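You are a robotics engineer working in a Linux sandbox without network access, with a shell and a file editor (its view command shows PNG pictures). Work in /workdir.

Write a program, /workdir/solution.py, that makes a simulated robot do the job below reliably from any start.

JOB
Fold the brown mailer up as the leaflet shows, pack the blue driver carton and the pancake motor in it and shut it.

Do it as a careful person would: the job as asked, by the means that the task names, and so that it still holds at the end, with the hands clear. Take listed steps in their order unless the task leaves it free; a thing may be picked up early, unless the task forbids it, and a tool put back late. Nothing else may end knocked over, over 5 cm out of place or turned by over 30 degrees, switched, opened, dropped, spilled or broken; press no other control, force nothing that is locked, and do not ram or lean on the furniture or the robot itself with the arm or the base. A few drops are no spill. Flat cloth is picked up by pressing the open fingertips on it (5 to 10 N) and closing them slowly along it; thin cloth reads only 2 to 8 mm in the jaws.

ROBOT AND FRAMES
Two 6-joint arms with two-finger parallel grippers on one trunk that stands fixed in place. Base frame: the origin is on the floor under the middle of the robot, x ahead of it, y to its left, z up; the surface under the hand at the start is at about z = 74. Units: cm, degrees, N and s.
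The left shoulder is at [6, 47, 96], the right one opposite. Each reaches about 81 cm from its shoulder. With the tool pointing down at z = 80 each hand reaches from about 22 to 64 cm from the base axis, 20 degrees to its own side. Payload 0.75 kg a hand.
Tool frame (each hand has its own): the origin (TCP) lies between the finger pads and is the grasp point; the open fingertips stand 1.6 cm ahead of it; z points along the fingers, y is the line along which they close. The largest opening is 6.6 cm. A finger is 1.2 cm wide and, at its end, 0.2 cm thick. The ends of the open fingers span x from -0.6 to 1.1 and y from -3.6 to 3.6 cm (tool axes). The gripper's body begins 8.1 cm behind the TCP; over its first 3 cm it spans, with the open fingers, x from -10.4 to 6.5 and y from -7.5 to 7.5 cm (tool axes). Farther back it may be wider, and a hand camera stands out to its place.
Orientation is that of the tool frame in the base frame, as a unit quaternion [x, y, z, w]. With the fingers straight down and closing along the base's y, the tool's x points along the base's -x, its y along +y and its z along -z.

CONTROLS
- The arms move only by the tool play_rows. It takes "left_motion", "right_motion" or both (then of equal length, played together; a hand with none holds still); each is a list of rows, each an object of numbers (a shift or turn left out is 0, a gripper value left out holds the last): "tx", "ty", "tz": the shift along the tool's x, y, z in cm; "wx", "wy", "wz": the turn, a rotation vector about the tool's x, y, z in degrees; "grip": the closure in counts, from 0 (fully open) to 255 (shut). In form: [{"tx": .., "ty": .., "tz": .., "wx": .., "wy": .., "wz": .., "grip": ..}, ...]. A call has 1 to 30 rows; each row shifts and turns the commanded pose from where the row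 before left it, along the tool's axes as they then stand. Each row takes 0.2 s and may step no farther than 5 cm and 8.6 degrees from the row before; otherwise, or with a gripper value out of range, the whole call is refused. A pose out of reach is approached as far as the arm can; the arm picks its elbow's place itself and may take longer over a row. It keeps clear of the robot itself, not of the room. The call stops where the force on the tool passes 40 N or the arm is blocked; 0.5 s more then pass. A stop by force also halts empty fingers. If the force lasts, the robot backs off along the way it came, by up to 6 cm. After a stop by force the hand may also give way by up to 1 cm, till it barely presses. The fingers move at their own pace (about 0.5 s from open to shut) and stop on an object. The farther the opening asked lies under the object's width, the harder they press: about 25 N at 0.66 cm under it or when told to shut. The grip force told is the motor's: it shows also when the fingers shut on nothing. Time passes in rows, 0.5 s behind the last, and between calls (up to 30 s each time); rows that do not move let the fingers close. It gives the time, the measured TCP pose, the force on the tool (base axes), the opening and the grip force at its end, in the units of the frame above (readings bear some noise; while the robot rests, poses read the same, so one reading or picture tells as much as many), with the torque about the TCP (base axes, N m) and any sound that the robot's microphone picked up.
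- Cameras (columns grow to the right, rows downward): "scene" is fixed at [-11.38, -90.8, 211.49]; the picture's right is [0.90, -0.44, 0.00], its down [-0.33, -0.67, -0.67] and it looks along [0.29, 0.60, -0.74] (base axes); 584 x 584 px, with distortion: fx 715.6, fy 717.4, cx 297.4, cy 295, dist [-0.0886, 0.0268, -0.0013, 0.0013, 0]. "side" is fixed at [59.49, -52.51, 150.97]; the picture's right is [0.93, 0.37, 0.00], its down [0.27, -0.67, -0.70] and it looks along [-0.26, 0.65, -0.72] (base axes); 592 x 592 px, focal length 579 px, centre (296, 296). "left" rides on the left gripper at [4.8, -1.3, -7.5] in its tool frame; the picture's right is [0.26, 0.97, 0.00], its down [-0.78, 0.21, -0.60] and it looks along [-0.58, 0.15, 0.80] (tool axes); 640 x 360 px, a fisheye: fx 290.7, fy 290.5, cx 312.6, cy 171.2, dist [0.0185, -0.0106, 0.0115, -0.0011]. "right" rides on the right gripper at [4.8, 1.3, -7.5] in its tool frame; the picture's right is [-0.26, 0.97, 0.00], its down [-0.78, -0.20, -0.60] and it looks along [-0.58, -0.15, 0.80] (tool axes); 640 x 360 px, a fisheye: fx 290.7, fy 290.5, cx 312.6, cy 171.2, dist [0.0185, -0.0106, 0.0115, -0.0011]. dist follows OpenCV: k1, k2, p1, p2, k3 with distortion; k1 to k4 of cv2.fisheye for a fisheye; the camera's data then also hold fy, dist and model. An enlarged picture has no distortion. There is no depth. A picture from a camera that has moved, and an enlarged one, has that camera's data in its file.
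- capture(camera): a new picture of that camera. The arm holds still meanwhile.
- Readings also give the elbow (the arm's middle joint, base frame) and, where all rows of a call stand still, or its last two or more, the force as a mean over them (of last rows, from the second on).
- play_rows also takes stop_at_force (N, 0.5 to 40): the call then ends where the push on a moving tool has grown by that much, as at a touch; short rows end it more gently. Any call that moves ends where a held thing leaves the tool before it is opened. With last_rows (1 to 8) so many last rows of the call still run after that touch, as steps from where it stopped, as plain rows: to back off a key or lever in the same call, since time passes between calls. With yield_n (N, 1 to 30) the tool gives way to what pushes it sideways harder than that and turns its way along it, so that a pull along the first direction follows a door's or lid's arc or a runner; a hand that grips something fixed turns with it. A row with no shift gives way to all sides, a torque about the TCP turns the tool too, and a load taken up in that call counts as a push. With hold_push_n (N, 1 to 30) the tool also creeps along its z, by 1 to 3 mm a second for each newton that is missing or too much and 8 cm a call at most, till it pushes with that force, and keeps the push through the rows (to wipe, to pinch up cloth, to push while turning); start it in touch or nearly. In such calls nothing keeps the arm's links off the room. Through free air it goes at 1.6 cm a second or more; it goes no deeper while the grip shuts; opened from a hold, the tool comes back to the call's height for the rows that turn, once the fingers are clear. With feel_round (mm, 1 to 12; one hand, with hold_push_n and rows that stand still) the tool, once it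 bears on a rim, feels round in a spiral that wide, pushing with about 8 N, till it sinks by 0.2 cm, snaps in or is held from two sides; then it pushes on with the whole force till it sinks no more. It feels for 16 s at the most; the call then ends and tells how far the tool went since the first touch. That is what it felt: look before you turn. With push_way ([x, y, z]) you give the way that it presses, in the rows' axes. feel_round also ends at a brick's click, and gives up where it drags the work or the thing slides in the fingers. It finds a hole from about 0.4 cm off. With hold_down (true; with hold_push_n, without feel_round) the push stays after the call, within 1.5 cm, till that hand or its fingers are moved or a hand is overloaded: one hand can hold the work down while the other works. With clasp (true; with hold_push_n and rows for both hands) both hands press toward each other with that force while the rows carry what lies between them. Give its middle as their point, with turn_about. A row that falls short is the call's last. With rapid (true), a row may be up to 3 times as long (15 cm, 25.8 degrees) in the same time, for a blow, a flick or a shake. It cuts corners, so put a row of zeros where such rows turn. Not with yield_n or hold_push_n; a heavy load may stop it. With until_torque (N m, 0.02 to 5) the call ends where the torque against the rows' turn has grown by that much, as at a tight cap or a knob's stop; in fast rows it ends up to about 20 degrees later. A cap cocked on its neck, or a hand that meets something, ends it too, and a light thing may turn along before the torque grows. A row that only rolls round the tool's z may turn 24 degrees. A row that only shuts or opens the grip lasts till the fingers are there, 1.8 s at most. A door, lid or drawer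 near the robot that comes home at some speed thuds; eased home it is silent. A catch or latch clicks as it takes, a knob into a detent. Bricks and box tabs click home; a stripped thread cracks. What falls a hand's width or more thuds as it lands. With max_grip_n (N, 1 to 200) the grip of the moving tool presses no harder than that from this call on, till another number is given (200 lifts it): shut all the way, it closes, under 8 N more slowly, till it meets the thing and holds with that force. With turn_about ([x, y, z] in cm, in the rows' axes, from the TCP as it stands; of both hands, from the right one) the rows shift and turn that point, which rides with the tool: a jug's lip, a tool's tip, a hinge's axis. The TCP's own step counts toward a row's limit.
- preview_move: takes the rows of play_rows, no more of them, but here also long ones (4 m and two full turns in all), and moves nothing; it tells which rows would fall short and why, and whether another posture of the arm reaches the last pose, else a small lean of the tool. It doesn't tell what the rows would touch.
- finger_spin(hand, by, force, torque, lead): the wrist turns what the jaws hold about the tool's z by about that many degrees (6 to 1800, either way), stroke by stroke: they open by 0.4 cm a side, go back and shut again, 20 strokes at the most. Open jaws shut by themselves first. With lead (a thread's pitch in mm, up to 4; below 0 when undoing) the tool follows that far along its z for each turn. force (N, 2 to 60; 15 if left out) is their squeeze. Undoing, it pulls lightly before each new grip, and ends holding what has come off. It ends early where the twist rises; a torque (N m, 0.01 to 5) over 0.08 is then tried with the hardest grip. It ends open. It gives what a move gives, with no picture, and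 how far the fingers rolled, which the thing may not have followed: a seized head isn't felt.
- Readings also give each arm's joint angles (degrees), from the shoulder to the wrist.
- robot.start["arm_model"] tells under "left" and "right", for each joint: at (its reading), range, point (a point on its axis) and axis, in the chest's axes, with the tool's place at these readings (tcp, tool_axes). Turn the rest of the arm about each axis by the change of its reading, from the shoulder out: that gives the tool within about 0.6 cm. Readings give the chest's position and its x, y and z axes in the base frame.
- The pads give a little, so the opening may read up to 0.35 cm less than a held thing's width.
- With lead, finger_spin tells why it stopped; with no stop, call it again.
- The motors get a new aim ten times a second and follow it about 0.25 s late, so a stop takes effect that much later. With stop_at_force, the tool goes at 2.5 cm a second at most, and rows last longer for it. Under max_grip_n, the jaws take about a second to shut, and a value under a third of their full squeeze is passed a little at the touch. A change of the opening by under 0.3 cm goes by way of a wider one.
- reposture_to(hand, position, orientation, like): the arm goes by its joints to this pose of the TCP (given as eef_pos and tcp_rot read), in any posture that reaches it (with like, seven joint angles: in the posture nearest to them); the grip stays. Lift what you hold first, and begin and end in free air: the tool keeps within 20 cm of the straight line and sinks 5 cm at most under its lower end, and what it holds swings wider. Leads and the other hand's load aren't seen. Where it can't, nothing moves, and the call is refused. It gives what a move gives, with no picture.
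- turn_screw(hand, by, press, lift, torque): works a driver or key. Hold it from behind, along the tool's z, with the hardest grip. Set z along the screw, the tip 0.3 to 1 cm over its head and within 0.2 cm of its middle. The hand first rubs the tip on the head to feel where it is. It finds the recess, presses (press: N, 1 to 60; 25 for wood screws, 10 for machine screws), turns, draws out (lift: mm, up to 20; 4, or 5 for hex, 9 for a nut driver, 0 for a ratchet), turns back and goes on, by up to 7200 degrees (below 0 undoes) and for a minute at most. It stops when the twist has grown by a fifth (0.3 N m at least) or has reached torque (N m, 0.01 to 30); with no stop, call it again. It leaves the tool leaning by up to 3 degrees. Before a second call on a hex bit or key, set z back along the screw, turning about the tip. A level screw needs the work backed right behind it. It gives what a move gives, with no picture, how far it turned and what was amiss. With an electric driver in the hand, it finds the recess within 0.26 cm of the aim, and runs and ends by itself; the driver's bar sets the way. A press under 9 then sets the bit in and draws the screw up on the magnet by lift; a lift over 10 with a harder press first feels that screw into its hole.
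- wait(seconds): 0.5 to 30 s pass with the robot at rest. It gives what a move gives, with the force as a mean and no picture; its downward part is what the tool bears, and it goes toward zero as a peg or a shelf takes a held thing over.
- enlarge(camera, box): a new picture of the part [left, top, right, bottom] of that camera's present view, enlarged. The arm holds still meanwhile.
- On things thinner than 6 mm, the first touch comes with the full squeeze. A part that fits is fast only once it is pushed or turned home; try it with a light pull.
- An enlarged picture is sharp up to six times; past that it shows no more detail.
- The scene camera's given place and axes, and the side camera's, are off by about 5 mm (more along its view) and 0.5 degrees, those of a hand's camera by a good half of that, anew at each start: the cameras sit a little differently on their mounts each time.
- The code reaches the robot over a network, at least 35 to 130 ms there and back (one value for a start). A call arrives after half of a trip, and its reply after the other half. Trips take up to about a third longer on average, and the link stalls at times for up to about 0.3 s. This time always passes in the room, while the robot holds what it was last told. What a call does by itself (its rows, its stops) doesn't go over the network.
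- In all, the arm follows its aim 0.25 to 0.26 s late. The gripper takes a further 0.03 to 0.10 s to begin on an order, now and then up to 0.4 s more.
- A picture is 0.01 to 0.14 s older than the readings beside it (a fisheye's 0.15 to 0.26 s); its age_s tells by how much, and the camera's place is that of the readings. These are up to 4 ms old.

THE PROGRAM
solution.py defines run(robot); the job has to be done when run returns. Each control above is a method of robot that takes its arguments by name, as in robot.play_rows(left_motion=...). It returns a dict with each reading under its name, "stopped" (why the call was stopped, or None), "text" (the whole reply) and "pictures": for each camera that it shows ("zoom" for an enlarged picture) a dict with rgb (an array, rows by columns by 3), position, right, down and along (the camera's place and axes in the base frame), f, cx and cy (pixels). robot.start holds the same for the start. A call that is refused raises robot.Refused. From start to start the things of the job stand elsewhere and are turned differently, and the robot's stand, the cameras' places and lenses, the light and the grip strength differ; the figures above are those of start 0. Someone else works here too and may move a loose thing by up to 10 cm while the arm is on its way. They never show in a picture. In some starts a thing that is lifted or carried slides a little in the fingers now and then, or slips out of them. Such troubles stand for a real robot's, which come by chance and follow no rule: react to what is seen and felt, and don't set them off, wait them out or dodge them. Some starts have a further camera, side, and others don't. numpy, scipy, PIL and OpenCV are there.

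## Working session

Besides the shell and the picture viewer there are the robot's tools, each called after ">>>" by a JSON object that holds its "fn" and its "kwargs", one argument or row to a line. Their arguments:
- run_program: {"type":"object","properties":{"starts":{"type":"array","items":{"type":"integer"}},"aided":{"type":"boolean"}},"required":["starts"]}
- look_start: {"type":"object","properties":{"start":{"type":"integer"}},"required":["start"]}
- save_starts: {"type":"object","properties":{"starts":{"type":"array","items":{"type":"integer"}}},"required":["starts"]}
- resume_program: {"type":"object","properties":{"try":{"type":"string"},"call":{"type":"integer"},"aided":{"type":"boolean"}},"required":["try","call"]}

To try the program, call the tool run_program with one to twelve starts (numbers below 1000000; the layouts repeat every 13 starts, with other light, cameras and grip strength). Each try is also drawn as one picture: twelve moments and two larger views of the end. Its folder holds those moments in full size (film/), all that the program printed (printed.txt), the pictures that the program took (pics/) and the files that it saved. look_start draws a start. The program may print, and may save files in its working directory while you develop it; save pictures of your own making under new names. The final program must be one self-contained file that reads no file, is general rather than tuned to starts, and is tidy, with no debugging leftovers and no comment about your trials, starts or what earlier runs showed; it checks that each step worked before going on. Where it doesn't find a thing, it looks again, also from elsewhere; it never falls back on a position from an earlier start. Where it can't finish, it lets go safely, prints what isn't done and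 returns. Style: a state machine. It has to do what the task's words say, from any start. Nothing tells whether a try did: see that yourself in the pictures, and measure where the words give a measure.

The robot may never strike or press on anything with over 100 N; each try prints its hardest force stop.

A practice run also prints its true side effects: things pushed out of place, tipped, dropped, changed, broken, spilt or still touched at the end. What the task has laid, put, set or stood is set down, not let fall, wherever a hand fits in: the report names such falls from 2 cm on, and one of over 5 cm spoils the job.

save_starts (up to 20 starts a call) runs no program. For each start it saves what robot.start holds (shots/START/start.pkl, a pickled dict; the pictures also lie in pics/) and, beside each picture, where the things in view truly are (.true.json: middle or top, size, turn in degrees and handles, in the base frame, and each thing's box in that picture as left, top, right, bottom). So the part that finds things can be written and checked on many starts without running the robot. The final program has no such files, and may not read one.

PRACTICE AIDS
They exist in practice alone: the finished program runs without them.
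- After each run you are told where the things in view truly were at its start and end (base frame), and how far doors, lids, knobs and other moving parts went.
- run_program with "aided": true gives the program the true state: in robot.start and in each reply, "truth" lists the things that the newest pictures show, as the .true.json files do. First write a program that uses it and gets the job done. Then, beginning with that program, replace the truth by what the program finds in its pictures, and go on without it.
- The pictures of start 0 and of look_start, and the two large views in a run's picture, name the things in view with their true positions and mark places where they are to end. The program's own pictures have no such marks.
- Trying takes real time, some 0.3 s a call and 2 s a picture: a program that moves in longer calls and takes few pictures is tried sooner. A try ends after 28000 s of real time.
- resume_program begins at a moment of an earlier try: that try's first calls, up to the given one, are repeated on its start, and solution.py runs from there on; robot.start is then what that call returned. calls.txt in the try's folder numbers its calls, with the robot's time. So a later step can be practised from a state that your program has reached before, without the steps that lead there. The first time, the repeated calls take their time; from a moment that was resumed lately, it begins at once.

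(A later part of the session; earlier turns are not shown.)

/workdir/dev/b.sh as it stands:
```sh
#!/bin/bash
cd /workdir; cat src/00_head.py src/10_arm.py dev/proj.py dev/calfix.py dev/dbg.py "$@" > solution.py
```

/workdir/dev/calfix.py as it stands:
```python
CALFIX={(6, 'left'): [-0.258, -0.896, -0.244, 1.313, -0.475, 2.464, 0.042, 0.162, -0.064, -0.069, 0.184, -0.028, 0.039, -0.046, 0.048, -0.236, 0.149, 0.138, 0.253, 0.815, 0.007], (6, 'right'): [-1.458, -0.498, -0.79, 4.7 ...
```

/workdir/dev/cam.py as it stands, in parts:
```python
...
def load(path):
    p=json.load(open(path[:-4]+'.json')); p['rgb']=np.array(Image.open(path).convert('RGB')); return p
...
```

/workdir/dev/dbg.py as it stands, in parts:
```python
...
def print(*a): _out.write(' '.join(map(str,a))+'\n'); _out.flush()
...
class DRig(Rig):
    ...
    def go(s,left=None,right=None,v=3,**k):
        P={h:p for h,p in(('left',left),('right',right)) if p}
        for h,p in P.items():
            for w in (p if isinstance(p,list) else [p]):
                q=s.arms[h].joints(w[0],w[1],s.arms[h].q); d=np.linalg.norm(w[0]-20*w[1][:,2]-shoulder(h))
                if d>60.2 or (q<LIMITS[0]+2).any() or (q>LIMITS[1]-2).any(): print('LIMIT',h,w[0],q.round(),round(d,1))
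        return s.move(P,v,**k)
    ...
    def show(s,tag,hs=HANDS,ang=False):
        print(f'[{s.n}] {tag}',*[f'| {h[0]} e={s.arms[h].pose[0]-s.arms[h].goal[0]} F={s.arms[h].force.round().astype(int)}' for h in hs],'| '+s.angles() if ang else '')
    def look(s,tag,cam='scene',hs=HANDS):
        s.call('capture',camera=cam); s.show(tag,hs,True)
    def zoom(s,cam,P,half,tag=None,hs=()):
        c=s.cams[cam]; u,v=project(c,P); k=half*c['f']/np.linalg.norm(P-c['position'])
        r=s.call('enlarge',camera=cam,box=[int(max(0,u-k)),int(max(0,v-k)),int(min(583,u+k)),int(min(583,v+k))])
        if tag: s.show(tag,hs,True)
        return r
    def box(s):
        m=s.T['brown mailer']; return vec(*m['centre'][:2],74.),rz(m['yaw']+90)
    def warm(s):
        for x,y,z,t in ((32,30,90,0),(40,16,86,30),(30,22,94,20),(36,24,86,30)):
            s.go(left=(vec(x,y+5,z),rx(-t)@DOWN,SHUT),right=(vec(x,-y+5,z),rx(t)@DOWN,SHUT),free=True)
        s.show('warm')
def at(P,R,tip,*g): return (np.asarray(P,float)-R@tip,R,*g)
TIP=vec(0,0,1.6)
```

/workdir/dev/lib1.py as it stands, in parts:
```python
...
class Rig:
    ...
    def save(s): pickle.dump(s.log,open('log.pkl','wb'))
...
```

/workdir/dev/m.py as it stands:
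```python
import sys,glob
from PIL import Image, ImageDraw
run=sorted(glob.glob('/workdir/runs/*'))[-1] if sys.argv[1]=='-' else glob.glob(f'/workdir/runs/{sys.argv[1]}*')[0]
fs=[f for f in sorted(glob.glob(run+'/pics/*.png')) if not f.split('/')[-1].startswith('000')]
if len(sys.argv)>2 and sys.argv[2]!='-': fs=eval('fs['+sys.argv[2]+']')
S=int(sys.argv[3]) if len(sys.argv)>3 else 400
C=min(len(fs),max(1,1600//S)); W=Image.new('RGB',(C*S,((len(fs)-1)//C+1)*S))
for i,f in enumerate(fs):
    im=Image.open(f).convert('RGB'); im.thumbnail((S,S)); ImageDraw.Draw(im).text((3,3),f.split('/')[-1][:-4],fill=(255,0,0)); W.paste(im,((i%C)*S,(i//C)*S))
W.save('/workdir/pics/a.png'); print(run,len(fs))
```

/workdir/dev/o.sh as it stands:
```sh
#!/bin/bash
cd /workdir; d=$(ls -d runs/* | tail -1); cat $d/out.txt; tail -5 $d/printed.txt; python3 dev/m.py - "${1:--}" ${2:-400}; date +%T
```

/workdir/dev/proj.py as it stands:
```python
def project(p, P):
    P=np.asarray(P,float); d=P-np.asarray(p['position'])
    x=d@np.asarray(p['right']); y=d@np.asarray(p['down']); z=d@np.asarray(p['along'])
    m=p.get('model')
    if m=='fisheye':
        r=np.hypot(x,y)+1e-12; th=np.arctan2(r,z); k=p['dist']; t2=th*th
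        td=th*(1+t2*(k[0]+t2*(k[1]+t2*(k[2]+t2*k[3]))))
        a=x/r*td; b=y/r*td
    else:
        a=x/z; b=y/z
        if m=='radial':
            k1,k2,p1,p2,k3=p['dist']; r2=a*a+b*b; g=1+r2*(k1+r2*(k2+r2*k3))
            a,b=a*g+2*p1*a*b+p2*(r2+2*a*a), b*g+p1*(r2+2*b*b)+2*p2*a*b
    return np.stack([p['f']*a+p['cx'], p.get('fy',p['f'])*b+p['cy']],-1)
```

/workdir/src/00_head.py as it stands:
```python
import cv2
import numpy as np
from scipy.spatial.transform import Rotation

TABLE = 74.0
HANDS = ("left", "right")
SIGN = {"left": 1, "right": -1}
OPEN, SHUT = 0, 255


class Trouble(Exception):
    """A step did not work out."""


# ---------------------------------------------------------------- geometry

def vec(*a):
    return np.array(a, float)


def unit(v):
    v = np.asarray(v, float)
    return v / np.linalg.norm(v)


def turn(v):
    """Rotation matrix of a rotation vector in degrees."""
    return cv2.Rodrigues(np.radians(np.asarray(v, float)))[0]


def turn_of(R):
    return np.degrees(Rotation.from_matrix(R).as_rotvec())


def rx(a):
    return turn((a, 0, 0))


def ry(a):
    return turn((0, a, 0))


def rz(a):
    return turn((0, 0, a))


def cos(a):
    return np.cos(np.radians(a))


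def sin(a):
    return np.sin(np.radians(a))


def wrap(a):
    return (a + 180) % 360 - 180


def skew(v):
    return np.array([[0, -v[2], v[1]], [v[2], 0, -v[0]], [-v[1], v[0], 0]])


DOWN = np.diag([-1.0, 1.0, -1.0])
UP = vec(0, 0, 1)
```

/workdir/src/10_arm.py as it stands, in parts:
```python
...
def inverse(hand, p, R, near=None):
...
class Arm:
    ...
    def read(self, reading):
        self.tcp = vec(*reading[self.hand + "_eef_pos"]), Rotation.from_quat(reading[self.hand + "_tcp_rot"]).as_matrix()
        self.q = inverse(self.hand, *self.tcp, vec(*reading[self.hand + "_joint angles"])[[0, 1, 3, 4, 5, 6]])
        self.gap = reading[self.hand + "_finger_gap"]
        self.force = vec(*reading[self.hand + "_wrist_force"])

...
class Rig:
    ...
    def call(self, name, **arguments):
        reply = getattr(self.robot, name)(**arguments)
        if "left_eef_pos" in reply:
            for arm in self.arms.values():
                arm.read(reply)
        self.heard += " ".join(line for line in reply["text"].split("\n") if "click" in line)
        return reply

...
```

```bash
cd /workdir; cat > dev/e6.py <<'E'
def run(robot):
    g=DRig(robot,7); c,B=g.box(); W=lambda *p: c+B@vec(*p); g.warm()
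    L=g.arms['left']; U=8.6
    g.go(right=(vec(30,-25,92),DOWN,0),free=True)
    tipB=lambda gap: vec(0,-gap/2,1.6)
    def P(a,v,z,gap=6.6,*grip): return at(W(U,v,z),B@rx(a)@DOWN,tipB(gap),*grip)
    g.go(left=P(-2,8.9,5,6.6,0),free=True); g.go(left=P(-2,8.9,1),free=True); g.show('near',('left',))
    g.go(left=P(-2,8.9,-.2),v=.4); g.zoom('scene',W(8,12,2),7,'down',('left',))
    g.go(left=P(-2,8.9,-.2,6.6,255),max_grip_n=5,rest=6); print(L.gap); g.zoom('scene',W(8,12,2),7,'shut',('left',))
    last=-2
    for a in (8,20,35,50):
        g.go(left=[P(t,8.9,-.2,L.gap) for t in np.linspace(last,a,5)[1:]],v=.3); last=a; print(L.gap); g.zoom('scene',W(8,12,2),7,f'lean {a}',('left',))
    g.go(left=P(last,8.9,.2,L.gap,0),rest=3); g.zoom('scene',W(8,12,2),7,'open',('left',))
    g.go(left=P(last,7,4)); g.zoom('scene',W(8,12,2),7,'away',('left',))
    g.call('wait',seconds=10); g.look('10 s')
E
dev/b.sh dev/e6.py
```

```text
(no output)
```

>>> {"fn": "run_program", "kwargs": {
  "starts": [7],
  "aided": true
}}

```text
start 7: the program ran to its end; ended at 46 s after 25 calls; force stops 0; side effects: none; picture: runs/010_start7/film.png
truly, at the start (base frame, cm): brown mailer middle [30.1, 9.2, 74.1], turned -80.0 degrees; blue driver carton middle [46.9, 43.0, 74.9], turned -20.0 degrees; brown mailer inside top [30.5, 9.3, 74.3], turned -80.0 degrees; pancake motor middle [35.3, -25.2, 74.9], turned -84.0 degrees; brown mailer left lid wing middle [45.8, 23.3, 74.1], turned to 0.0 degrees (shut 90.0, open 0.0); brown mailer right outer wall middle [32.4, -3.6, 74.1], turned to -0.0 degrees (shut 90.0, open 0.0); brown mailer right front ear middle [23.5, -4.3, 74.1], turned to -0.0 degrees (shut 90.0, open 0.0); brown mailer right wall top middle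 [33.0, -7.0, 74.1], turned to 0.0 degrees (shut 90.0, open 0.0); brown mailer left back ear middle [36.7, 22.7, 74.1], turned to 0.0 degrees (shut 90.0, open 0.0); brown mailer right inner wall middle [33.7, -10.4, 74.1], turned to 0.0 degrees (shut 90.0, open 0.0); brown mailer front wall middle [21.2, 7.6, 74.1], turned to 0.0 degrees (shut 90.0, open 0.0); brown mailer right back ear middle [41.0, -1.1, 74.1], turned to 0.0 degrees (shut 90.0, open 0.0); brown mailer left inner wall middle [26.5, 28.8, 74.1], turned to 0.0 degrees (shut 90.0, open 0.0); brown mailer left wall top middle [27.2, 25.4, 74.1], turned to 0.0 degrees (shut 90.0, open 0.0); brown mailer back wall middle [39.0, 10.8, 74.1], turned to -0.0 degrees (shut 90.0, open 0.0); brown mailer left outer wall middle [27.8, 22.0, 74.1], turned to -0.0 degrees (shut 90.0, open 0.0)
truly, at the end (base frame, cm): brown mailer middle [30.3, 8.9, 74.1], turned -80.0 degrees; blue driver carton middle [46.9, 43.0, 74.9], turned -20.0 degrees; brown mailer inside top [30.7, 9.0, 74.3], turned -80.0 degrees; pancake motor middle [35.3, -25.2, 74.9], turned -84.0 degrees; brown mailer left back ear middle [37.0, 22.3, 74.7], turned to 11.1 degrees (shut 90.0, open 0.0); brown mailer back wall middle [39.2, 10.5, 74.1], turned to -0.0 degrees (shut 90.0, open 0.0); brown mailer left outer wall middle [28.0, 21.7, 74.2], turned to 0.2 degrees (shut 90.0, open 0.0); brown mailer left lid wing middle [46.1, 22.9, 74.2], turned to 0.3 degrees (shut 90.0, open 0.0); brown mailer left wall top middle [27.4, 25.1, 74.2], turned to -0.0 degrees (shut 90.0, open 0.0); brown mailer lid middle [47.9, 12.0, 74.2], turned to 0.1 degrees (shut 90.0, open 0.0); brown mailer left inner wall middle [26.8, 28.5, 74.2], turned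 to -0.0 degrees (shut 90.0, open 0.0); brown mailer left front ear middle [19.4, 19.3, 74.2], turned to 0.0 degrees (shut 90.0, open 0.0); brown mailer front wall middle [21.4, 7.3, 74.2], turned to 0.1 degrees (shut 90.0, open 0.0); brown mailer tuck flap middle [56.3, 13.5, 74.2], turned to -0.0 degrees (shut 90.0, open 0.0); brown mailer right back ear middle [41.1, -1.5, 74.2], turned to 0.2 degrees (shut 90.0, open 0.0); brown mailer right lid wing middle [49.9, 1.1, 74.2], turned to 0.0 degrees (shut 90.0, open 0.0)
truly, parts that move: brown mailer left lid wing turns from 90 (shut) to 0 (open) degrees: 0 at the start, 0 to 0.3 on the way, 0.3 at the end; brown mailer right outer wall turns from 90 (shut) to 0 (open) degrees: -0 at the start, -0 to -0 on the way, -0 at the end; brown mailer right front ear turns from 90 (shut) to 0 (open) degrees: -0 at the start, -0 to -0 on the way, -0 at the end; brown mailer right wall top turns from 90 (shut) to 0 (open) degrees: 0 at the start, 0 to 0 on the way, 0 at the end; brown mailer left back ear turns from 90 (shut) to 0 (open) degrees: 0 at the start, 0 to 24.9 on the way, 11.1 at the end; brown mailer right inner wall turns from 90 (shut) to 0 (open) degrees: 0 at the start, 0 to 0 on the way, -0 at the end; brown mailer front wall turns from 90 (shut) to 0 (open) degrees: 0 at the start, 0 to 0.1 on the way, 0.1 at the end; brown mailer right back ear turns from 90 (shut) to 0 (open) degrees: 0 at the start, 0 to 0.2 on the way, 0.2 at the end
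```

```bash
cd /workdir; dev/o.sh
```

```text
[4] warm | l e=[-0.05 -0.12 -0.  ] F=[-6  2  1] | r e=[-0.08  0.03 -0.03] F=[-2 -1  3] 
[7] near | l e=[ 0.02 -0.07 -0.05] F=[2 0 3] 
[9] down | l e=[ 0.01 -0.13  0.5 ] F=[-3  3 16] | box [30.1, 9.2, 74.2] 10.0 t0 
6.01
[11] shut | l e=[ 0.03 -0.3   0.49] F=[-3  4 17] | box [30.1, 9.2, 74.2] 10.0 t0 
5.95
[13] lean 8 | l e=[ 0.13 -0.16  0.53] F=[-6  7 12] | box [30.2, 9.1, 74.2] 10.0 t0 Lbe=12
5.91
[15] lean 20 | l e=[ 0.13 -0.17  0.56] F=[-5  6 12] | box [30.2, 9.1, 74.2] 10.0 t0 Lbe=25
4.38
[17] lean 35 | l e=[ 0.07 -0.13  0.22] F=[-5  5  3] | box [30.2, 9.2, 74.2] 10.0 t0 Lbe=12
0.0
[19] lean 50 | l e=[ 0.06 -0.03  0.07] F=[-5  7  3] | box [30.2, 9.1, 74.2] 10.0 t0 Lbe=11
[21] open | l e=[0.83 0.21 2.48] F=[-10  14  33] | box [30.3, 8.9, 74.2] 10.0 t0 Lbe=11
[23] away | l e=[ 0.02 -0.11  0.25] F=[  8 -10  -6] | box [30.3, 8.9, 74.1] 10.0 t0 Lbe=11
[25] 10 s | l e=[-0.02 -0.06  0.47] F=[ 5 -7 -4] | r e=[0.16 0.14 0.45] F=[1 0 0] | box [30.3, 8.9, 74.1] 10.0 t0 Lbe=11
/workdir/runs/010_start7 9
18:10:24
```

View /workdir/pics/a.png

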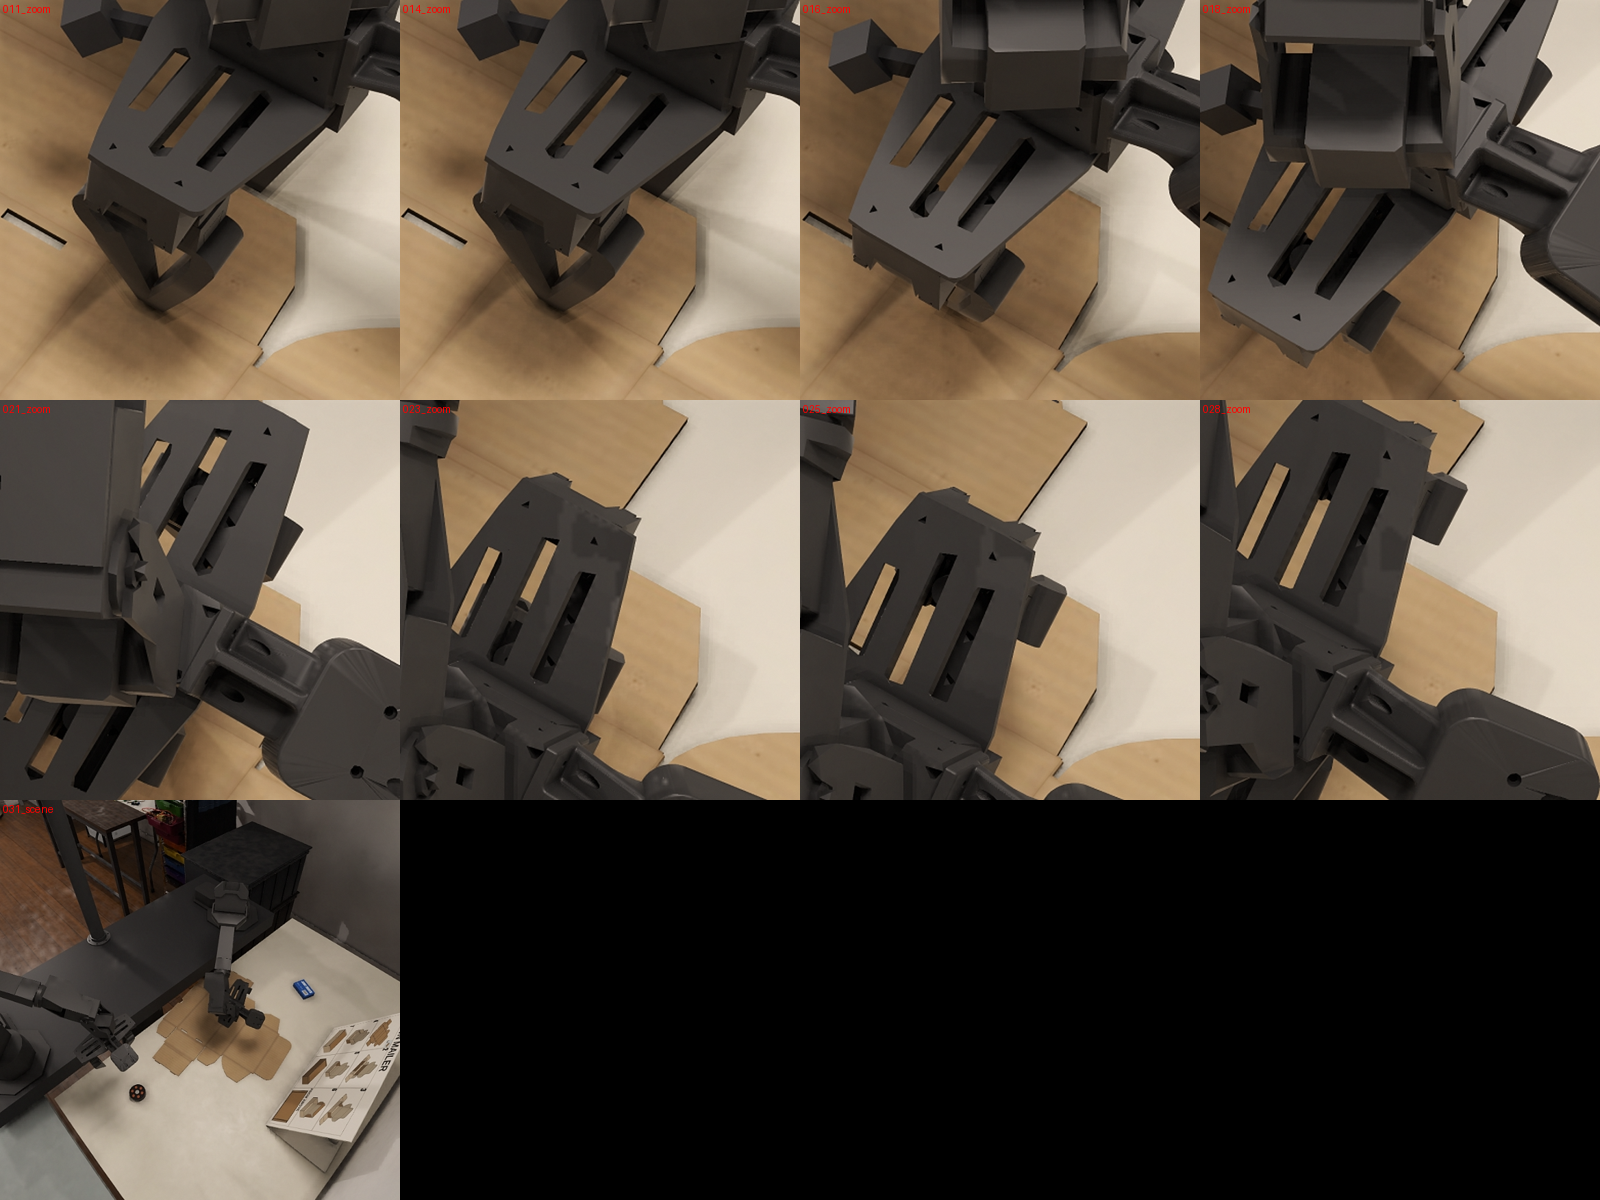

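```bash
cd /workdir; cat > dev/e7.py <<'E'
def run(robot):
    g=DRig(robot,7); c,B=g.box(); W=lambda *p: c+B@vec(*p); g.warm()
    L=g.arms['left']; U=8.6; l=('left',)
    g.go(right=(vec(30,-25,92),DOWN,0),free=True)
    tipB=lambda gap: vec(0,-gap/2,1.6)
    def P(a,v,z,gap=6.6,*grip): return at(W(U,v,z),B@rx(a)@DOWN,tipB(gap),*grip)
    g.go(left=P(-2,8.9,5,6.6,0),free=True); g.go(left=P(-2,8.9,1),free=True)
    g.go(left=P(-2,8.9,-.2),v=.4)
    g.go(left=P(-2,8.9,-.2,6.6,255),max_grip_n=5,rest=6); gap=L.gap
    g.go(left=[P(t,8.9,-.2,gap) for t in np.linspace(-2,20,8)[1:]],v=.3); g.look('lean',hs=l)
    g.go(left=P(20,8.9,.3,gap,0),rest=3); g.look('open',hs=l)
    g.go(left=[P(20,8.9,3,gap),P(-30,13,8,6.6,255)],free=True,max_grip_n=200); g.look('away',hs=l)
    c,B=g.box()
    def arc(th,r=4.6,off=.35):
        lean=np.interp(th,[0,60,120,180],[-55,-40,0,20])
        return at(W(U,9.48+r*cos(th)+off*sin(th),.15+r*sin(th)-off*cos(th)),B@rx(lean)@DOWN,TIP)
    g.go(left=[at(W(U,17,2),B@rx(-55)@DOWN,TIP),at(W(U,16.2,.4),B@rx(-55)@DOWN,TIP)],free=True)
    g.go(left=arc(7),v=.5); now=7
    for th in (45,70,90,110,130,150):
        g.go(left=[arc(t) for t in np.linspace(now,th,8)],v=1); g.look(f'at {th}',hs=l)
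        c,B=g.box()
        now=max(15,th-60)
        g.go(left=[arc(t) for t in np.linspace(th,now,6)],v=1); g.look(f'back to {now}',hs=l)
        c,B=g.box()
    g.call('wait',seconds=20); g.look('20 s')
E
dev/b.sh dev/e7.py
```

```text
(no output)
```

>>> {"fn": "run_program", "kwargs": {
  "starts": [7],
  "aided": true
}}

```text
start 7: the program ran to its end; ended at 91 s after 43 calls; force stops 1, the hardest at 40 N; side effects: none; picture: runs/011_start7/film.png
truly, at the start (base frame, cm): brown mailer middle [30.1, 9.2, 74.1], turned -80.0 degrees; blue driver carton middle [46.9, 43.0, 74.9], turned -20.0 degrees; brown mailer inside top [30.5, 9.3, 74.3], turned -80.0 degrees; pancake motor middle [35.3, -25.2, 74.9], turned -84.0 degrees; brown mailer left lid wing middle [45.8, 23.3, 74.1], turned to 0.0 degrees (shut 90.0, open 0.0); brown mailer right outer wall middle [32.4, -3.6, 74.1], turned to -0.0 degrees (shut 90.0, open 0.0); brown mailer right front ear middle [23.5, -4.3, 74.1], turned to -0.0 degrees (shut 90.0, open 0.0); brown mailer right wall top middle [33.0, -7.0, 74.1], turned to 0.0 degrees (shut 90.0, open 0.0); brown mailer left back ear middle [36.7, 22.7, 74.1], turned to 0.0 degrees (shut 90.0, open 0.0); brown mailer right inner wall middle [33.7, -10.4, 74.1], turned to 0.0 degrees (shut 90.0, open 0.0); brown mailer front wall middle [21.2, 7.6, 74.1], turned to 0.0 degrees (shut 90.0, open 0.0); brown mailer right back ear middle [41.0, -1.1, 74.1], turned to 0.0 degrees (shut 90.0, open 0.0); brown mailer left inner wall middle [26.5, 28.8, 74.1], turned to 0.0 degrees (shut 90.0, open 0.0); brown mailer left wall top middle [27.2, 25.4, 74.1], turned to 0.0 degrees (shut 90.0, open 0.0); brown mailer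 back wall middle [39.0, 10.8, 74.1], turned to -0.0 degrees (shut 90.0, open 0.0); brown mailer left outer wall middle [27.8, 22.0, 74.1], turned to -0.0 degrees (shut 90.0, open 0.0)
truly, at the end (base frame, cm): brown mailer middle [30.2, 8.2, 74.2], turned -79.0 degrees; blue driver carton middle [46.9, 43.0, 74.9], turned -20.0 degrees; brown mailer inside top [30.6, 8.3, 74.3], turned -79.0 degrees; pancake motor middle [35.3, -25.2, 74.9], turned -84.0 degrees; brown mailer left back ear middle [36.8, 21.8, 74.4], turned to 5.7 degrees (shut 90.0, open 0.0); brown mailer left outer wall middle [27.9, 21.0, 74.2], turned to 0.0 degrees (shut 90.0, open 0.0); brown mailer left lid wing middle [45.9, 22.4, 74.2], turned to 0.1 degrees (shut 90.0, open 0.0); brown mailer left wall top middle [27.2, 24.4, 74.2], turned to -0.0 degrees (shut 90.0, open 0.0); brown mailer back wall middle [39.2, 9.9, 74.2], turned to -0.0 degrees (shut 90.0, open 0.0); brown mailer left inner wall middle [26.6, 27.8, 74.2], turned to -0.0 degrees (shut 90.0, open 0.0); brown mailer lid middle [47.9, 11.5, 74.2], turned to 0.0 degrees (shut 90.0, open 0.0); brown mailer left front ear middle [19.3, 18.5, 74.2], turned to 0.0 degrees (shut 90.0, open 0.0); brown mailer front wall middle [21.4, 6.6, 74.2], turned to -0.0 degrees (shut 90.0, open 0.0); brown mailer tuck flap middle [56.3, 13.1, 74.2], turned to -0.0 degrees (shut 90.0, open 0.0); brown mailer right inner wall middle [33.9, -11.4, 74.1], turned to 0.0 degrees (shut 90.0, open 0.0); brown mailer right back ear middle [41.2, -2.1, 74.2], turned to 0.0 degrees (shut 90.0, open 0.0)
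truly, parts that move: brown mailer left lid wing turns from 90 (shut) to 0 (open) degrees: 0 at the start, 0 to 0.1 on the way, 0.1 at the end; brown mailer right outer wall turns from 90 (shut) to 0 (open) degrees: -0 at the start, -0 to -0 on the way, -0 at the end; brown mailer right front ear turns from 90 (shut) to 0 (open) degrees: -0 at the start, -0 to -0 on the way, -0 at the end; brown mailer right wall top turns from 90 (shut) to 0 (open) degrees: 0 at the start, 0 to 0 on the way, 0 at the end; brown mailer left back ear turns from 90 (shut) to 0 (open) degrees: 0 at the start, 0 to 24.8 on the way, 5.7 at the end; brown mailer right inner wall turns from 90 (shut) to 0 (open) degrees: 0 at the start, 0 to 0 on the way, 0 at the end; brown mailer front wall turns from 90 (shut) to 0 (open) degrees: 0 at the start, 0 to 0 on the way, -0 at the end; brown mailer right back ear turns from 90 (shut) to 0 (open) degrees: 0 at the start, 0 to 0 on the way, 0 at the end
```

```bash
cd /workdir; dev/o.sh
```

```text
[4] warm | l e=[-0.03 -0.11  0.03] F=[-5  2  2] | r e=[-0.06 -0.07 -0.02] F=[-3 -2  2] 
[11] lean | l e=[ 0.15 -0.16  0.52] F=[-6  6 12] | box [30.2, 9.1, 74.2] 10.0 t0 Lbe=25
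[13] open | l e=[ 0.17 -0.05  0.22] F=[ 2 -2 -6] | box [30.3, 9.0, 74.2] 10.0 t0 Lbe=6
[15] away | l e=[-0.06 -0.15  0.05] F=[ 6 -3 -6] | box [30.3, 9.0, 74.2] 10.0 t0 Lbe=6
STOP 16 stopped in row 7 (left hand): the force on the tool passed its limit at 40 N (the readings are from after the 
[19] at 45 | l e=[ 0.14 -0.05  0.46] F=[ 0  0 -6] | box [30.2, 8.2, 74.2] 11.0 t0 Lbe=6
[21] back to 15 | l e=[ 0.03 -0.1   0.37] F=[-2  0  5] | box [30.2, 8.2, 74.2] 11.0 t0 Lbe=6
[23] at 70 | l e=[ 0.07 -0.13  0.43] F=[ 0  1 -4] | box [30.2, 8.2, 74.2] 11.0 t0 Lbe=6
[25] back to 15 | l e=[ 0.22 -0.1   0.36] F=[ 0 -1  3] | box [30.2, 8.2, 74.2] 11.0 t0 Lbe=6
[27] at 90 | l e=[-0.13 -0.06  0.33] F=[-6  4  1] | box [30.2, 8.2, 74.2] 11.0 t0 Lbe=6
[29] back to 30 | l e=[ 0.15 -0.17  0.46] F=[ 0 -1  3] | box [30.2, 8.2, 74.2] 11.0 t0 Lbe=6
[31] at 110 | l e=[ 0.1  -0.05  0.35] F=[-5  6  3] | box [30.2, 8.2, 74.2] 11.0 t0 Lbe=6
[33] back to 50 | l e=[ 0.14 -0.12  0.36] F=[ 1 -1  4] | box [30.2, 8.2, 74.2] 11.0 t0 Lbe=6
LIMIT left [37.36 16.42 79.5 ] [  45.   32.   97.  179.  -55. -123.] 44.9
[35] at 130 | l e=[0.03 0.01 0.44] F=[-6  5  0] | box [30.2, 8.2, 74.2] 11.0 t0 Lbe=6
[37] back to 70 | l e=[ 0.08 -0.09  0.37] F=[1 0 3] | box [30.2, 8.2, 74.2] 11.0 t0 Lbe=6
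[39] at 150 | l e=[ 0.05 -0.03  0.47] F=[-5  6  2] | box [30.2, 8.2, 74.2] 11.0 t0 Lbe=6
[41] back to 90 | l e=[ 0.17 -0.02  0.49] F=[ 6 -4 -4] | box [30.2, 8.2, 74.2] 11.0 t0 Lbe=6
[43] 20 s | l e=[0.13 0.01 0.61] F=[ 2 -3 -3] | r e=[0.17 0.14 0.41] F=[0 0 0] | box [30.2, 8.2, 74.2] 11.0 t0 Lbe=6
/workdir/runs/011_start7 16
18:13:36
```

```bash
cd /workdir; cat > dev/L2.py <<'E'
exec(open('/workdir/src/00_head.py').read()+open('/workdir/src/10_arm.py').read())
np.set_printoptions(precision=2,suppress=True,linewidth=200)
def at(P,R,tip,*g): return (np.asarray(P,float)-R@tip,R,*g)
TIP=vec(0,0,1.6)
E
cat > /tmp/a.py <<'E'
exec(open('/workdir/dev/L2.py').read())
c,B=vec(30.1,9.2,74),rz(10); W=lambda *p: c+B@vec(*p)
for a,v,z in ((20,12,3),(0,12,3),(-30,16,8),(-40,16.5,5),(-55,17,2),(-55,14,1),(-40,12,4),(-20,9,5)):
    print(a,inverse('left',*at(W(8.6,v,z),B@rx(a)@DOWN,TIP)).round())
E
python3 /tmp/a.py; cat runs/011_start7/calls.txt | head -18; dev/o.sh 1:5 400 >/dev/null; ls runs/011_start7/film
```

```text
20 [ 45.  35.  96. -12.  66.  62.]
0 [ 39.  26. 111.  -0.  43.  49.]
-30 [ 20.  10. 132.  52.  33. -14.]
-40 [ 13.  18. 136.  80.  37. -49.]
-55 [  5.  33. 137.  97.  53. -78.]
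-55 [ 11.  36. 134. 104.  52. -78.]
-40 [ 21.  22. 132.  86.  33. -47.]
-20 [ 34.  21. 118.  29.  30.  20.]
1 3.1 s play_rows
2 5.3 s play_rows
3 7.4 s play_rows
4 9.2 s play_rows
5 11.3 s play_rows
6 13.3 s play_rows
7 14.7 s play_rows
8 16.1 s play_rows
9 22.9 s play_rows
10 26.4 s play_rows
11 26.5 s capture
12 27.9 s play_rows
13 28.0 s capture
14 30.9 s play_rows
15 31.0 s capture
16 33.6 s play_rows
17 35.4 s play_rows
18 37.6 s play_rows
00_0s.png
01_11s.png
02_26s.png
03_31s.png
04_38s.png
05_42s.png
06_47s.png
07_54s.png
08_61s.png
09_68s.png
10_91s.png
11_91s.png
```

View /workdir/runs/011_start7/film.png

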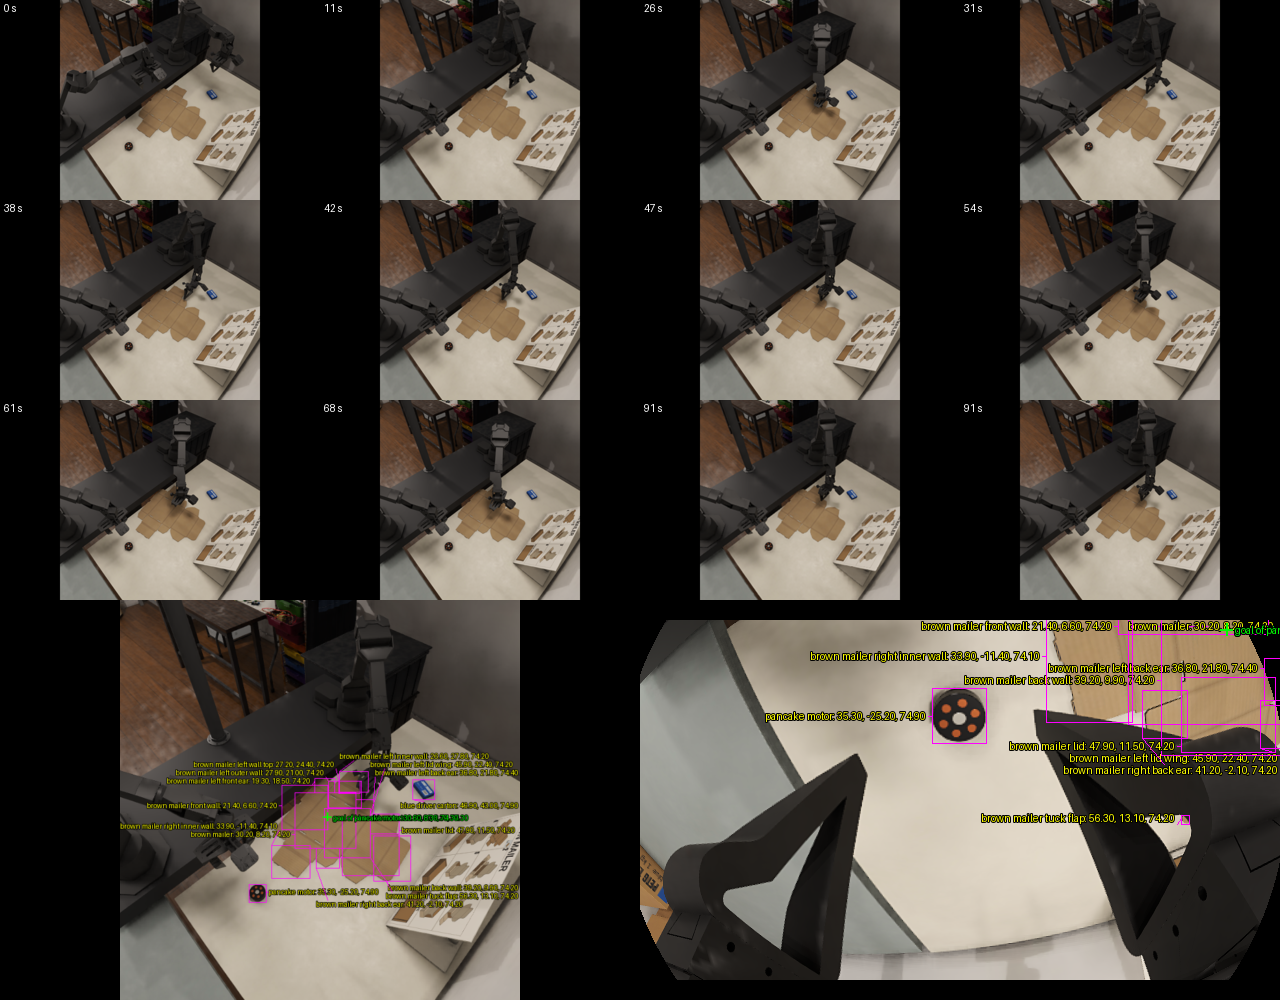

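```bash
cd /workdir; cat > dev/e8.py <<'E'
def run(robot):
    g=DRig(robot,7); c,B=g.box(); out=[]
    g.go(left=(vec(30,35,100),DOWN,0),right=(vec(36,-25,100),DOWN,0),free=True)
    cam=g.cams['scene']['position']; P=vec(50,-24,92); d=unit(P-cam)
    z=unit(np.cross(d,np.cross(vec(1,.6,0),d))); y=np.cross(z,d)
    R=np.c_[d,y,z]
    for spin in (0,90,45,-45):
        for grip in (0,255):
            g.go(right=(P,R@rz(spin),grip),free=True,rest=2)
            r=g.zoom('scene',P-7*z,11); out.append((r['pictures']['zoom'],g.arms['right'].pose,g.arms['right'].gap))
    g.go(right=(vec(30,-35,100),DOWN,0)); out.append(g.call('capture',camera='scene')['pictures']['scene'])
    pickle.dump(out,open('hand.pkl','wb'))
E
dev/b.sh dev/e8.py
```

```text
(no output)
```

>>> {"fn": "run_program", "kwargs": {
  "starts": [7],
  "aided": true
}}

```text
start 7: the program ran to its end; ended at 30 s after 19 calls; force stops 0; side effects: none; picture: runs/012_start7/film.png
truly, at the start (base frame, cm): brown mailer middle [30.1, 9.2, 74.1], turned -80.0 degrees; blue driver carton middle [46.9, 43.0, 74.9], turned -20.0 degrees; brown mailer inside top [30.5, 9.3, 74.3], turned -80.0 degrees; pancake motor middle [35.3, -25.2, 74.9], turned -84.0 degrees; brown mailer left lid wing middle [45.8, 23.3, 74.1], turned to 0.0 degrees (shut 90.0, open 0.0); brown mailer right outer wall middle [32.4, -3.6, 74.1], turned to -0.0 degrees (shut 90.0, open 0.0); brown mailer right front ear middle [23.5, -4.3, 74.1], turned to -0.0 degrees (shut 90.0, open 0.0); brown mailer right wall top middle [33.0, -7.0, 74.1], turned to 0.0 degrees (shut 90.0, open 0.0); brown mailer left back ear middle [36.7, 22.7, 74.1], turned to 0.0 degrees (shut 90.0, open 0.0); brown mailer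 right inner wall middle [33.7, -10.4, 74.1], turned to 0.0 degrees (shut 90.0, open 0.0); brown mailer front wall middle [21.2, 7.6, 74.1], turned to 0.0 degrees (shut 90.0, open 0.0); brown mailer right back ear middle [41.0, -1.1, 74.1], turned to 0.0 degrees (shut 90.0, open 0.0); brown mailer left inner wall middle [26.5, 28.8, 74.1], turned to 0.0 degrees (shut 90.0, open 0.0); brown mailer left wall top middle [27.2, 25.4, 74.1], turned to 0.0 degrees (shut 90.0, open 0.0); brown mailer back wall middle [39.0, 10.8, 74.1], turned to -0.0 degrees (shut 90.0, open 0.0); brown mailer left outer wall middle [27.8, 22.0, 74.1], turned to -0.0 degrees (shut 90.0, open 0.0)
truly, at the end (base frame, cm): brown mailer middle [30.1, 9.2, 74.1], turned -80.0 degrees; blue driver carton middle [46.9, 43.0, 74.9], turned -20.0 degrees; brown mailer inside top [30.5, 9.3, 74.3], turned -80.0 degrees; pancake motor middle [35.3, -25.2, 74.9], turned -84.0 degrees; brown mailer left inner wall middle [26.5, 28.8, 74.1], turned to 0.0 degrees (shut 90.0, open 0.0); brown mailer left wall top middle [27.2, 25.4, 74.1], turned to 0.0 degrees (shut 90.0, open 0.0); brown mailer left outer wall middle [27.8, 22.0, 74.1], turned to -0.0 degrees (shut 90.0, open 0.0); brown mailer left back ear middle [36.7, 22.7, 74.1], turned to 0.0 degrees (shut 90.0, open 0.0); brown mailer left front ear middle [19.2, 19.5, 74.1], turned to -0.0 degrees (shut 90.0, open 0.0); brown mailer left lid wing middle [45.8, 23.3, 74.1], turned to 0.0 degrees (shut 90.0, open 0.0); brown mailer right inner wall middle [33.7, -10.4, 74.1], turned to 0.0 degrees (shut 90.0, open 0.0); brown mailer back wall middle [39.0, 10.8, 74.1], turned to -0.0 degrees (shut 90.0, open 0.0); brown mailer right wall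 top middle [33.0, -7.0, 74.1], turned to 0.0 degrees (shut 90.0, open 0.0); brown mailer front wall middle [21.2, 7.6, 74.1], turned to 0.0 degrees (shut 90.0, open 0.0); brown mailer lid middle [47.8, 12.4, 74.1], turned to -0.0 degrees (shut 90.0, open 0.0); brown mailer right outer wall middle [32.4, -3.6, 74.1], turned to -0.0 degrees (shut 90.0, open 0.0)
truly, parts that move: brown mailer left lid wing turns from 90 (shut) to 0 (open) degrees: 0 at the start, 0 to 0 on the way, 0 at the end; brown mailer right outer wall turns from 90 (shut) to 0 (open) degrees: -0 at the start, -0 to -0 on the way, -0 at the end; brown mailer right front ear turns from 90 (shut) to 0 (open) degrees: -0 at the start, -0 to -0 on the way, -0 at the end; brown mailer right wall top turns from 90 (shut) to 0 (open) degrees: 0 at the start, 0 to 0 on the way, 0 at the end; brown mailer left back ear turns from 90 (shut) to 0 (open) degrees: 0 at the start, 0 to 0 on the way, 0 at the end; brown mailer right inner wall turns from 90 (shut) to 0 (open) degrees: 0 at the start, 0 to 0 on the way, 0 at the end; brown mailer front wall turns from 90 (shut) to 0 (open) degrees: 0 at the start, 0 to 0 on the way, 0 at the end; brown mailer right back ear turns from 90 (shut) to 0 (open) degrees: 0 at the start, 0 to 0 on the way, 0 at the end
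```

```bash
cd /workdir; cat runs/012*/out.txt; cat > /tmp/a.py <<'E'
exec(open('/workdir/dev/L2.py').read()+open('/workdir/dev/proj.py').read())
import pickle
from PIL import Image
out=pickle.load(open('/workdir/runs/012_start7/hand.pkl','rb'))
ims=[]
for i,(pic,(p,R),gap) in enumerate(out[:4]):
    ax=1 if i<2 else 0
    a,b=np.meshgrid(np.arange(-11,11,.03),np.arange(-17,3,.03))
    P=p+a[...,None]*R[:,ax]+b[...,None]*R[:,2]
    q=project(pic,P).astype(np.float32); im=cv2.remap(pic['rgb'],q[...,0],q[...,1],cv2.INTER_LINEAR)
    im=(255*(im/255.)**.6).astype(np.uint8)
    for k in range(-10,11,2):
        x=int((k+11)/.03); im[:,x]=(255,0,0) if k==0 else (0,160,255); cv2.putText(im,str(k),(x+2,12),0,.4,(255,0,0))
    for k in range(-16,3,2):
        y=int((k+17)/.03); im[y]=(255,0,0) if k==0 else (0,160,255); cv2.putText(im,str(k),(2,y-2),0,.4,(255,0,0))
    ims.append(im)
Image.fromarray(np.vstack([np.hstack(ims[:2]),np.hstack(ims[2:])])).save('/workdir/pics/a.png')
E
python3 /tmp/a.py
```

```text
   NOTE 18 right hand out of reach, approached as far as the arm can: row 15 (row 15: joint 4 at its end (1 is at the shoulder); short by 1.4 cm and 8.0 degrees)
```

View /workdir/pics/a.png

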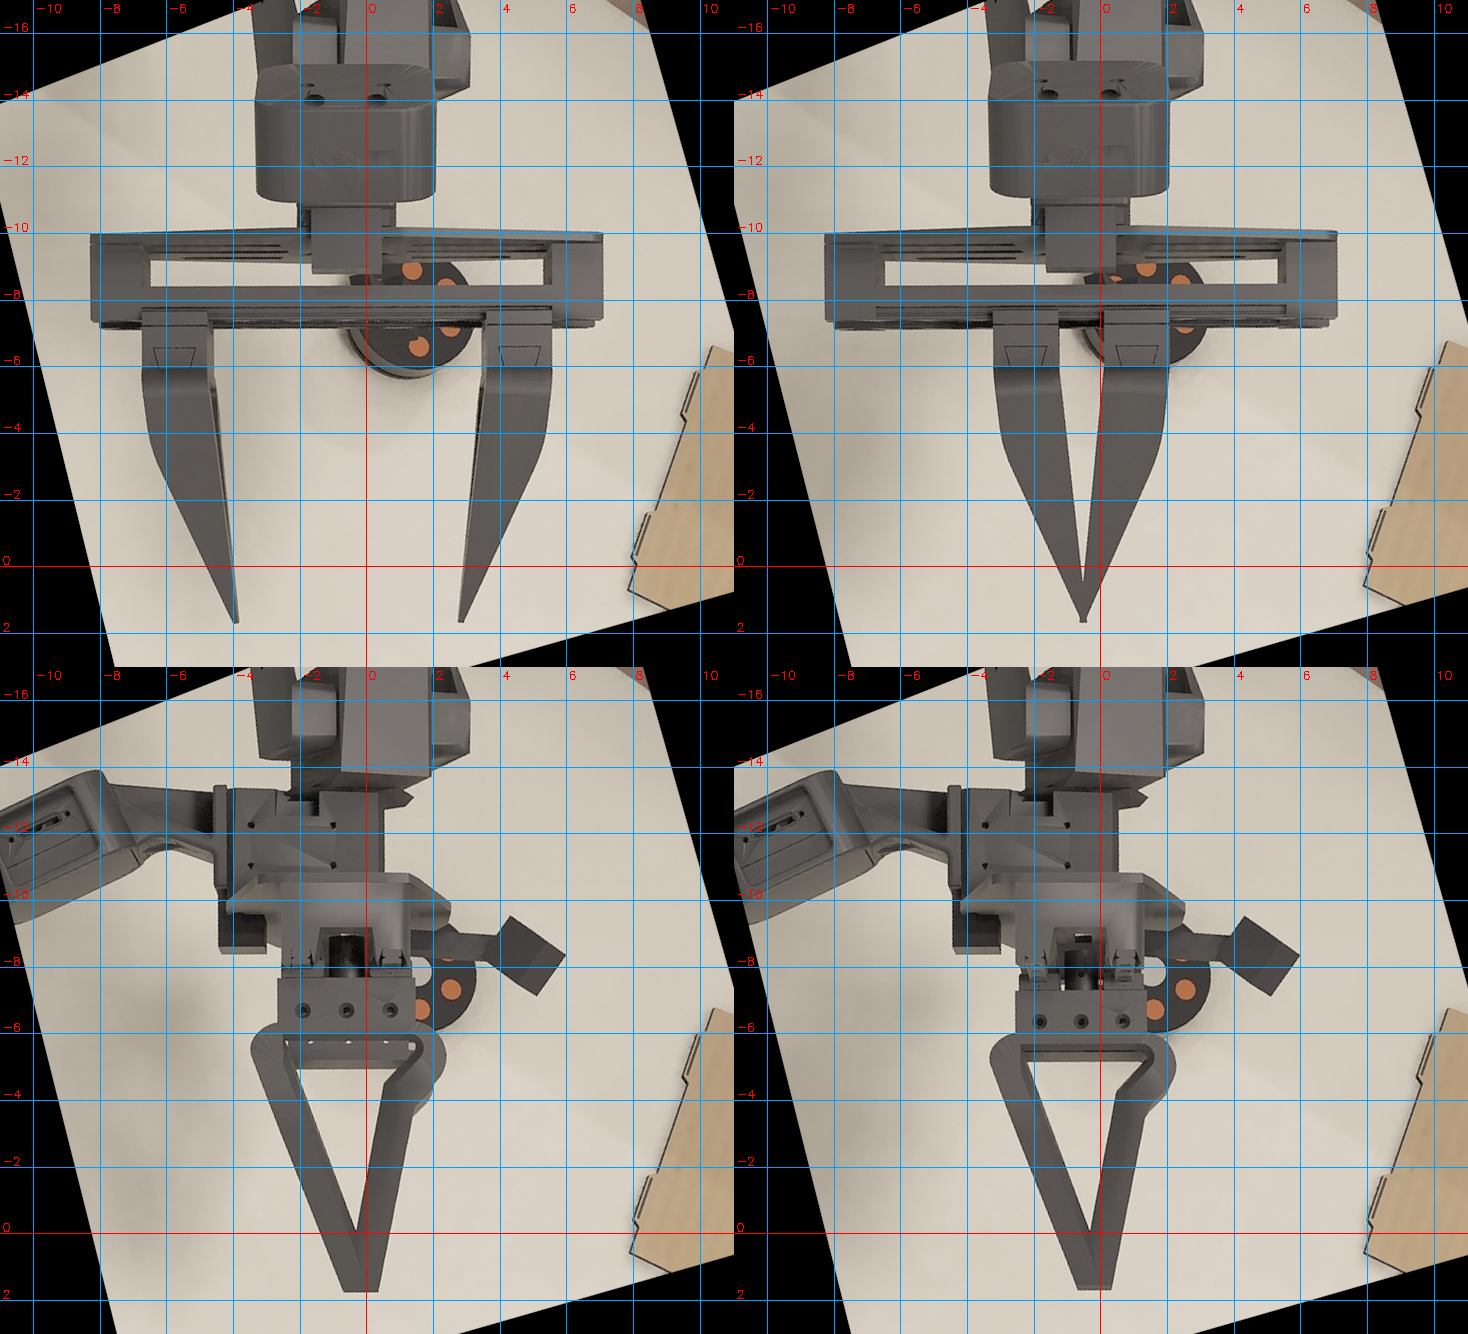

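```bash
cd /workdir; cat > dev/e7.py <<'E'
def run(robot):
    g=DRig(robot,7); c,B=g.box(); W=lambda *p: c+B@vec(*p); g.warm()
    L=g.arms['left']; U=8.6; l=('left',)
    g.go(right=(vec(30,-25,92),DOWN,0),free=True)
    tipB=lambda gap: vec(.4,-gap/2,1.6)
    def P(a,v,z,gap=6.6,*grip): return at(W(U,v,z),B@rx(a)@DOWN,tipB(gap),*grip)
    def Q(a,v,z,gap=6.6,*grip): return at(W(U,v,z),B@rx(a)@DOWN,tipB(-gap),*grip)
    g.go(left=P(-2,8.9,5,6.6,0),free=True); g.go(left=P(-2,8.9,1),free=True)
    g.go(left=P(-2,8.9,-.2),v=.4)
    g.go(left=P(-2,8.9,-.2,6.6,255),max_grip_n=5,rest=6); gap=L.gap
    g.go(left=[P(t,8.9,-.2,gap) for t in np.linspace(-2,22,8)[1:]],v=.3); g.look('lean',hs=l)
    g.go(left=P(22,8.9,.3,gap,0),rest=3)
    g.go(left=[P(22,8.9,3,gap),Q(-50,17,3)],free=True,max_grip_n=200); g.look('away',hs=l)
    c,B=g.box()
    g.go(left=Q(-50,16,.35),free=True); g.go(left=Q(-50,14.3,.2),v=.4); g.look('under',hs=l)
    def arc(th,r=4.3,off=.2,gap=6.6,*grip):
        lean=max(-50,th-125)
        return Q(lean,9.48+r*cos(th)+off*sin(th),.15+r*sin(th)-off*cos(th),gap,*grip)
    now=8; gap=6.6
    for th in (30,45,70,90,110,130,150):
        g.go(left=[arc(t,gap=gap) for t in np.linspace(now,th,8)],v=1); g.look(f'at {th}',hs=l)
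        c,B=g.box()
        now=max(8,th-55)
        g.go(left=[arc(t,gap=gap) for t in np.linspace(th,now,6)],v=1); g.look(f'back to {now}',hs=l)
        c,B=g.box()
        if th==90: gap=0; g.go(left=[arc(now,6,3,6.6),arc(now,5,2,0,255)],rest=3)
    g.call('wait',seconds=20); g.look('20 s')
E
dev/b.sh dev/e7.py
```

```text
(no output)
```

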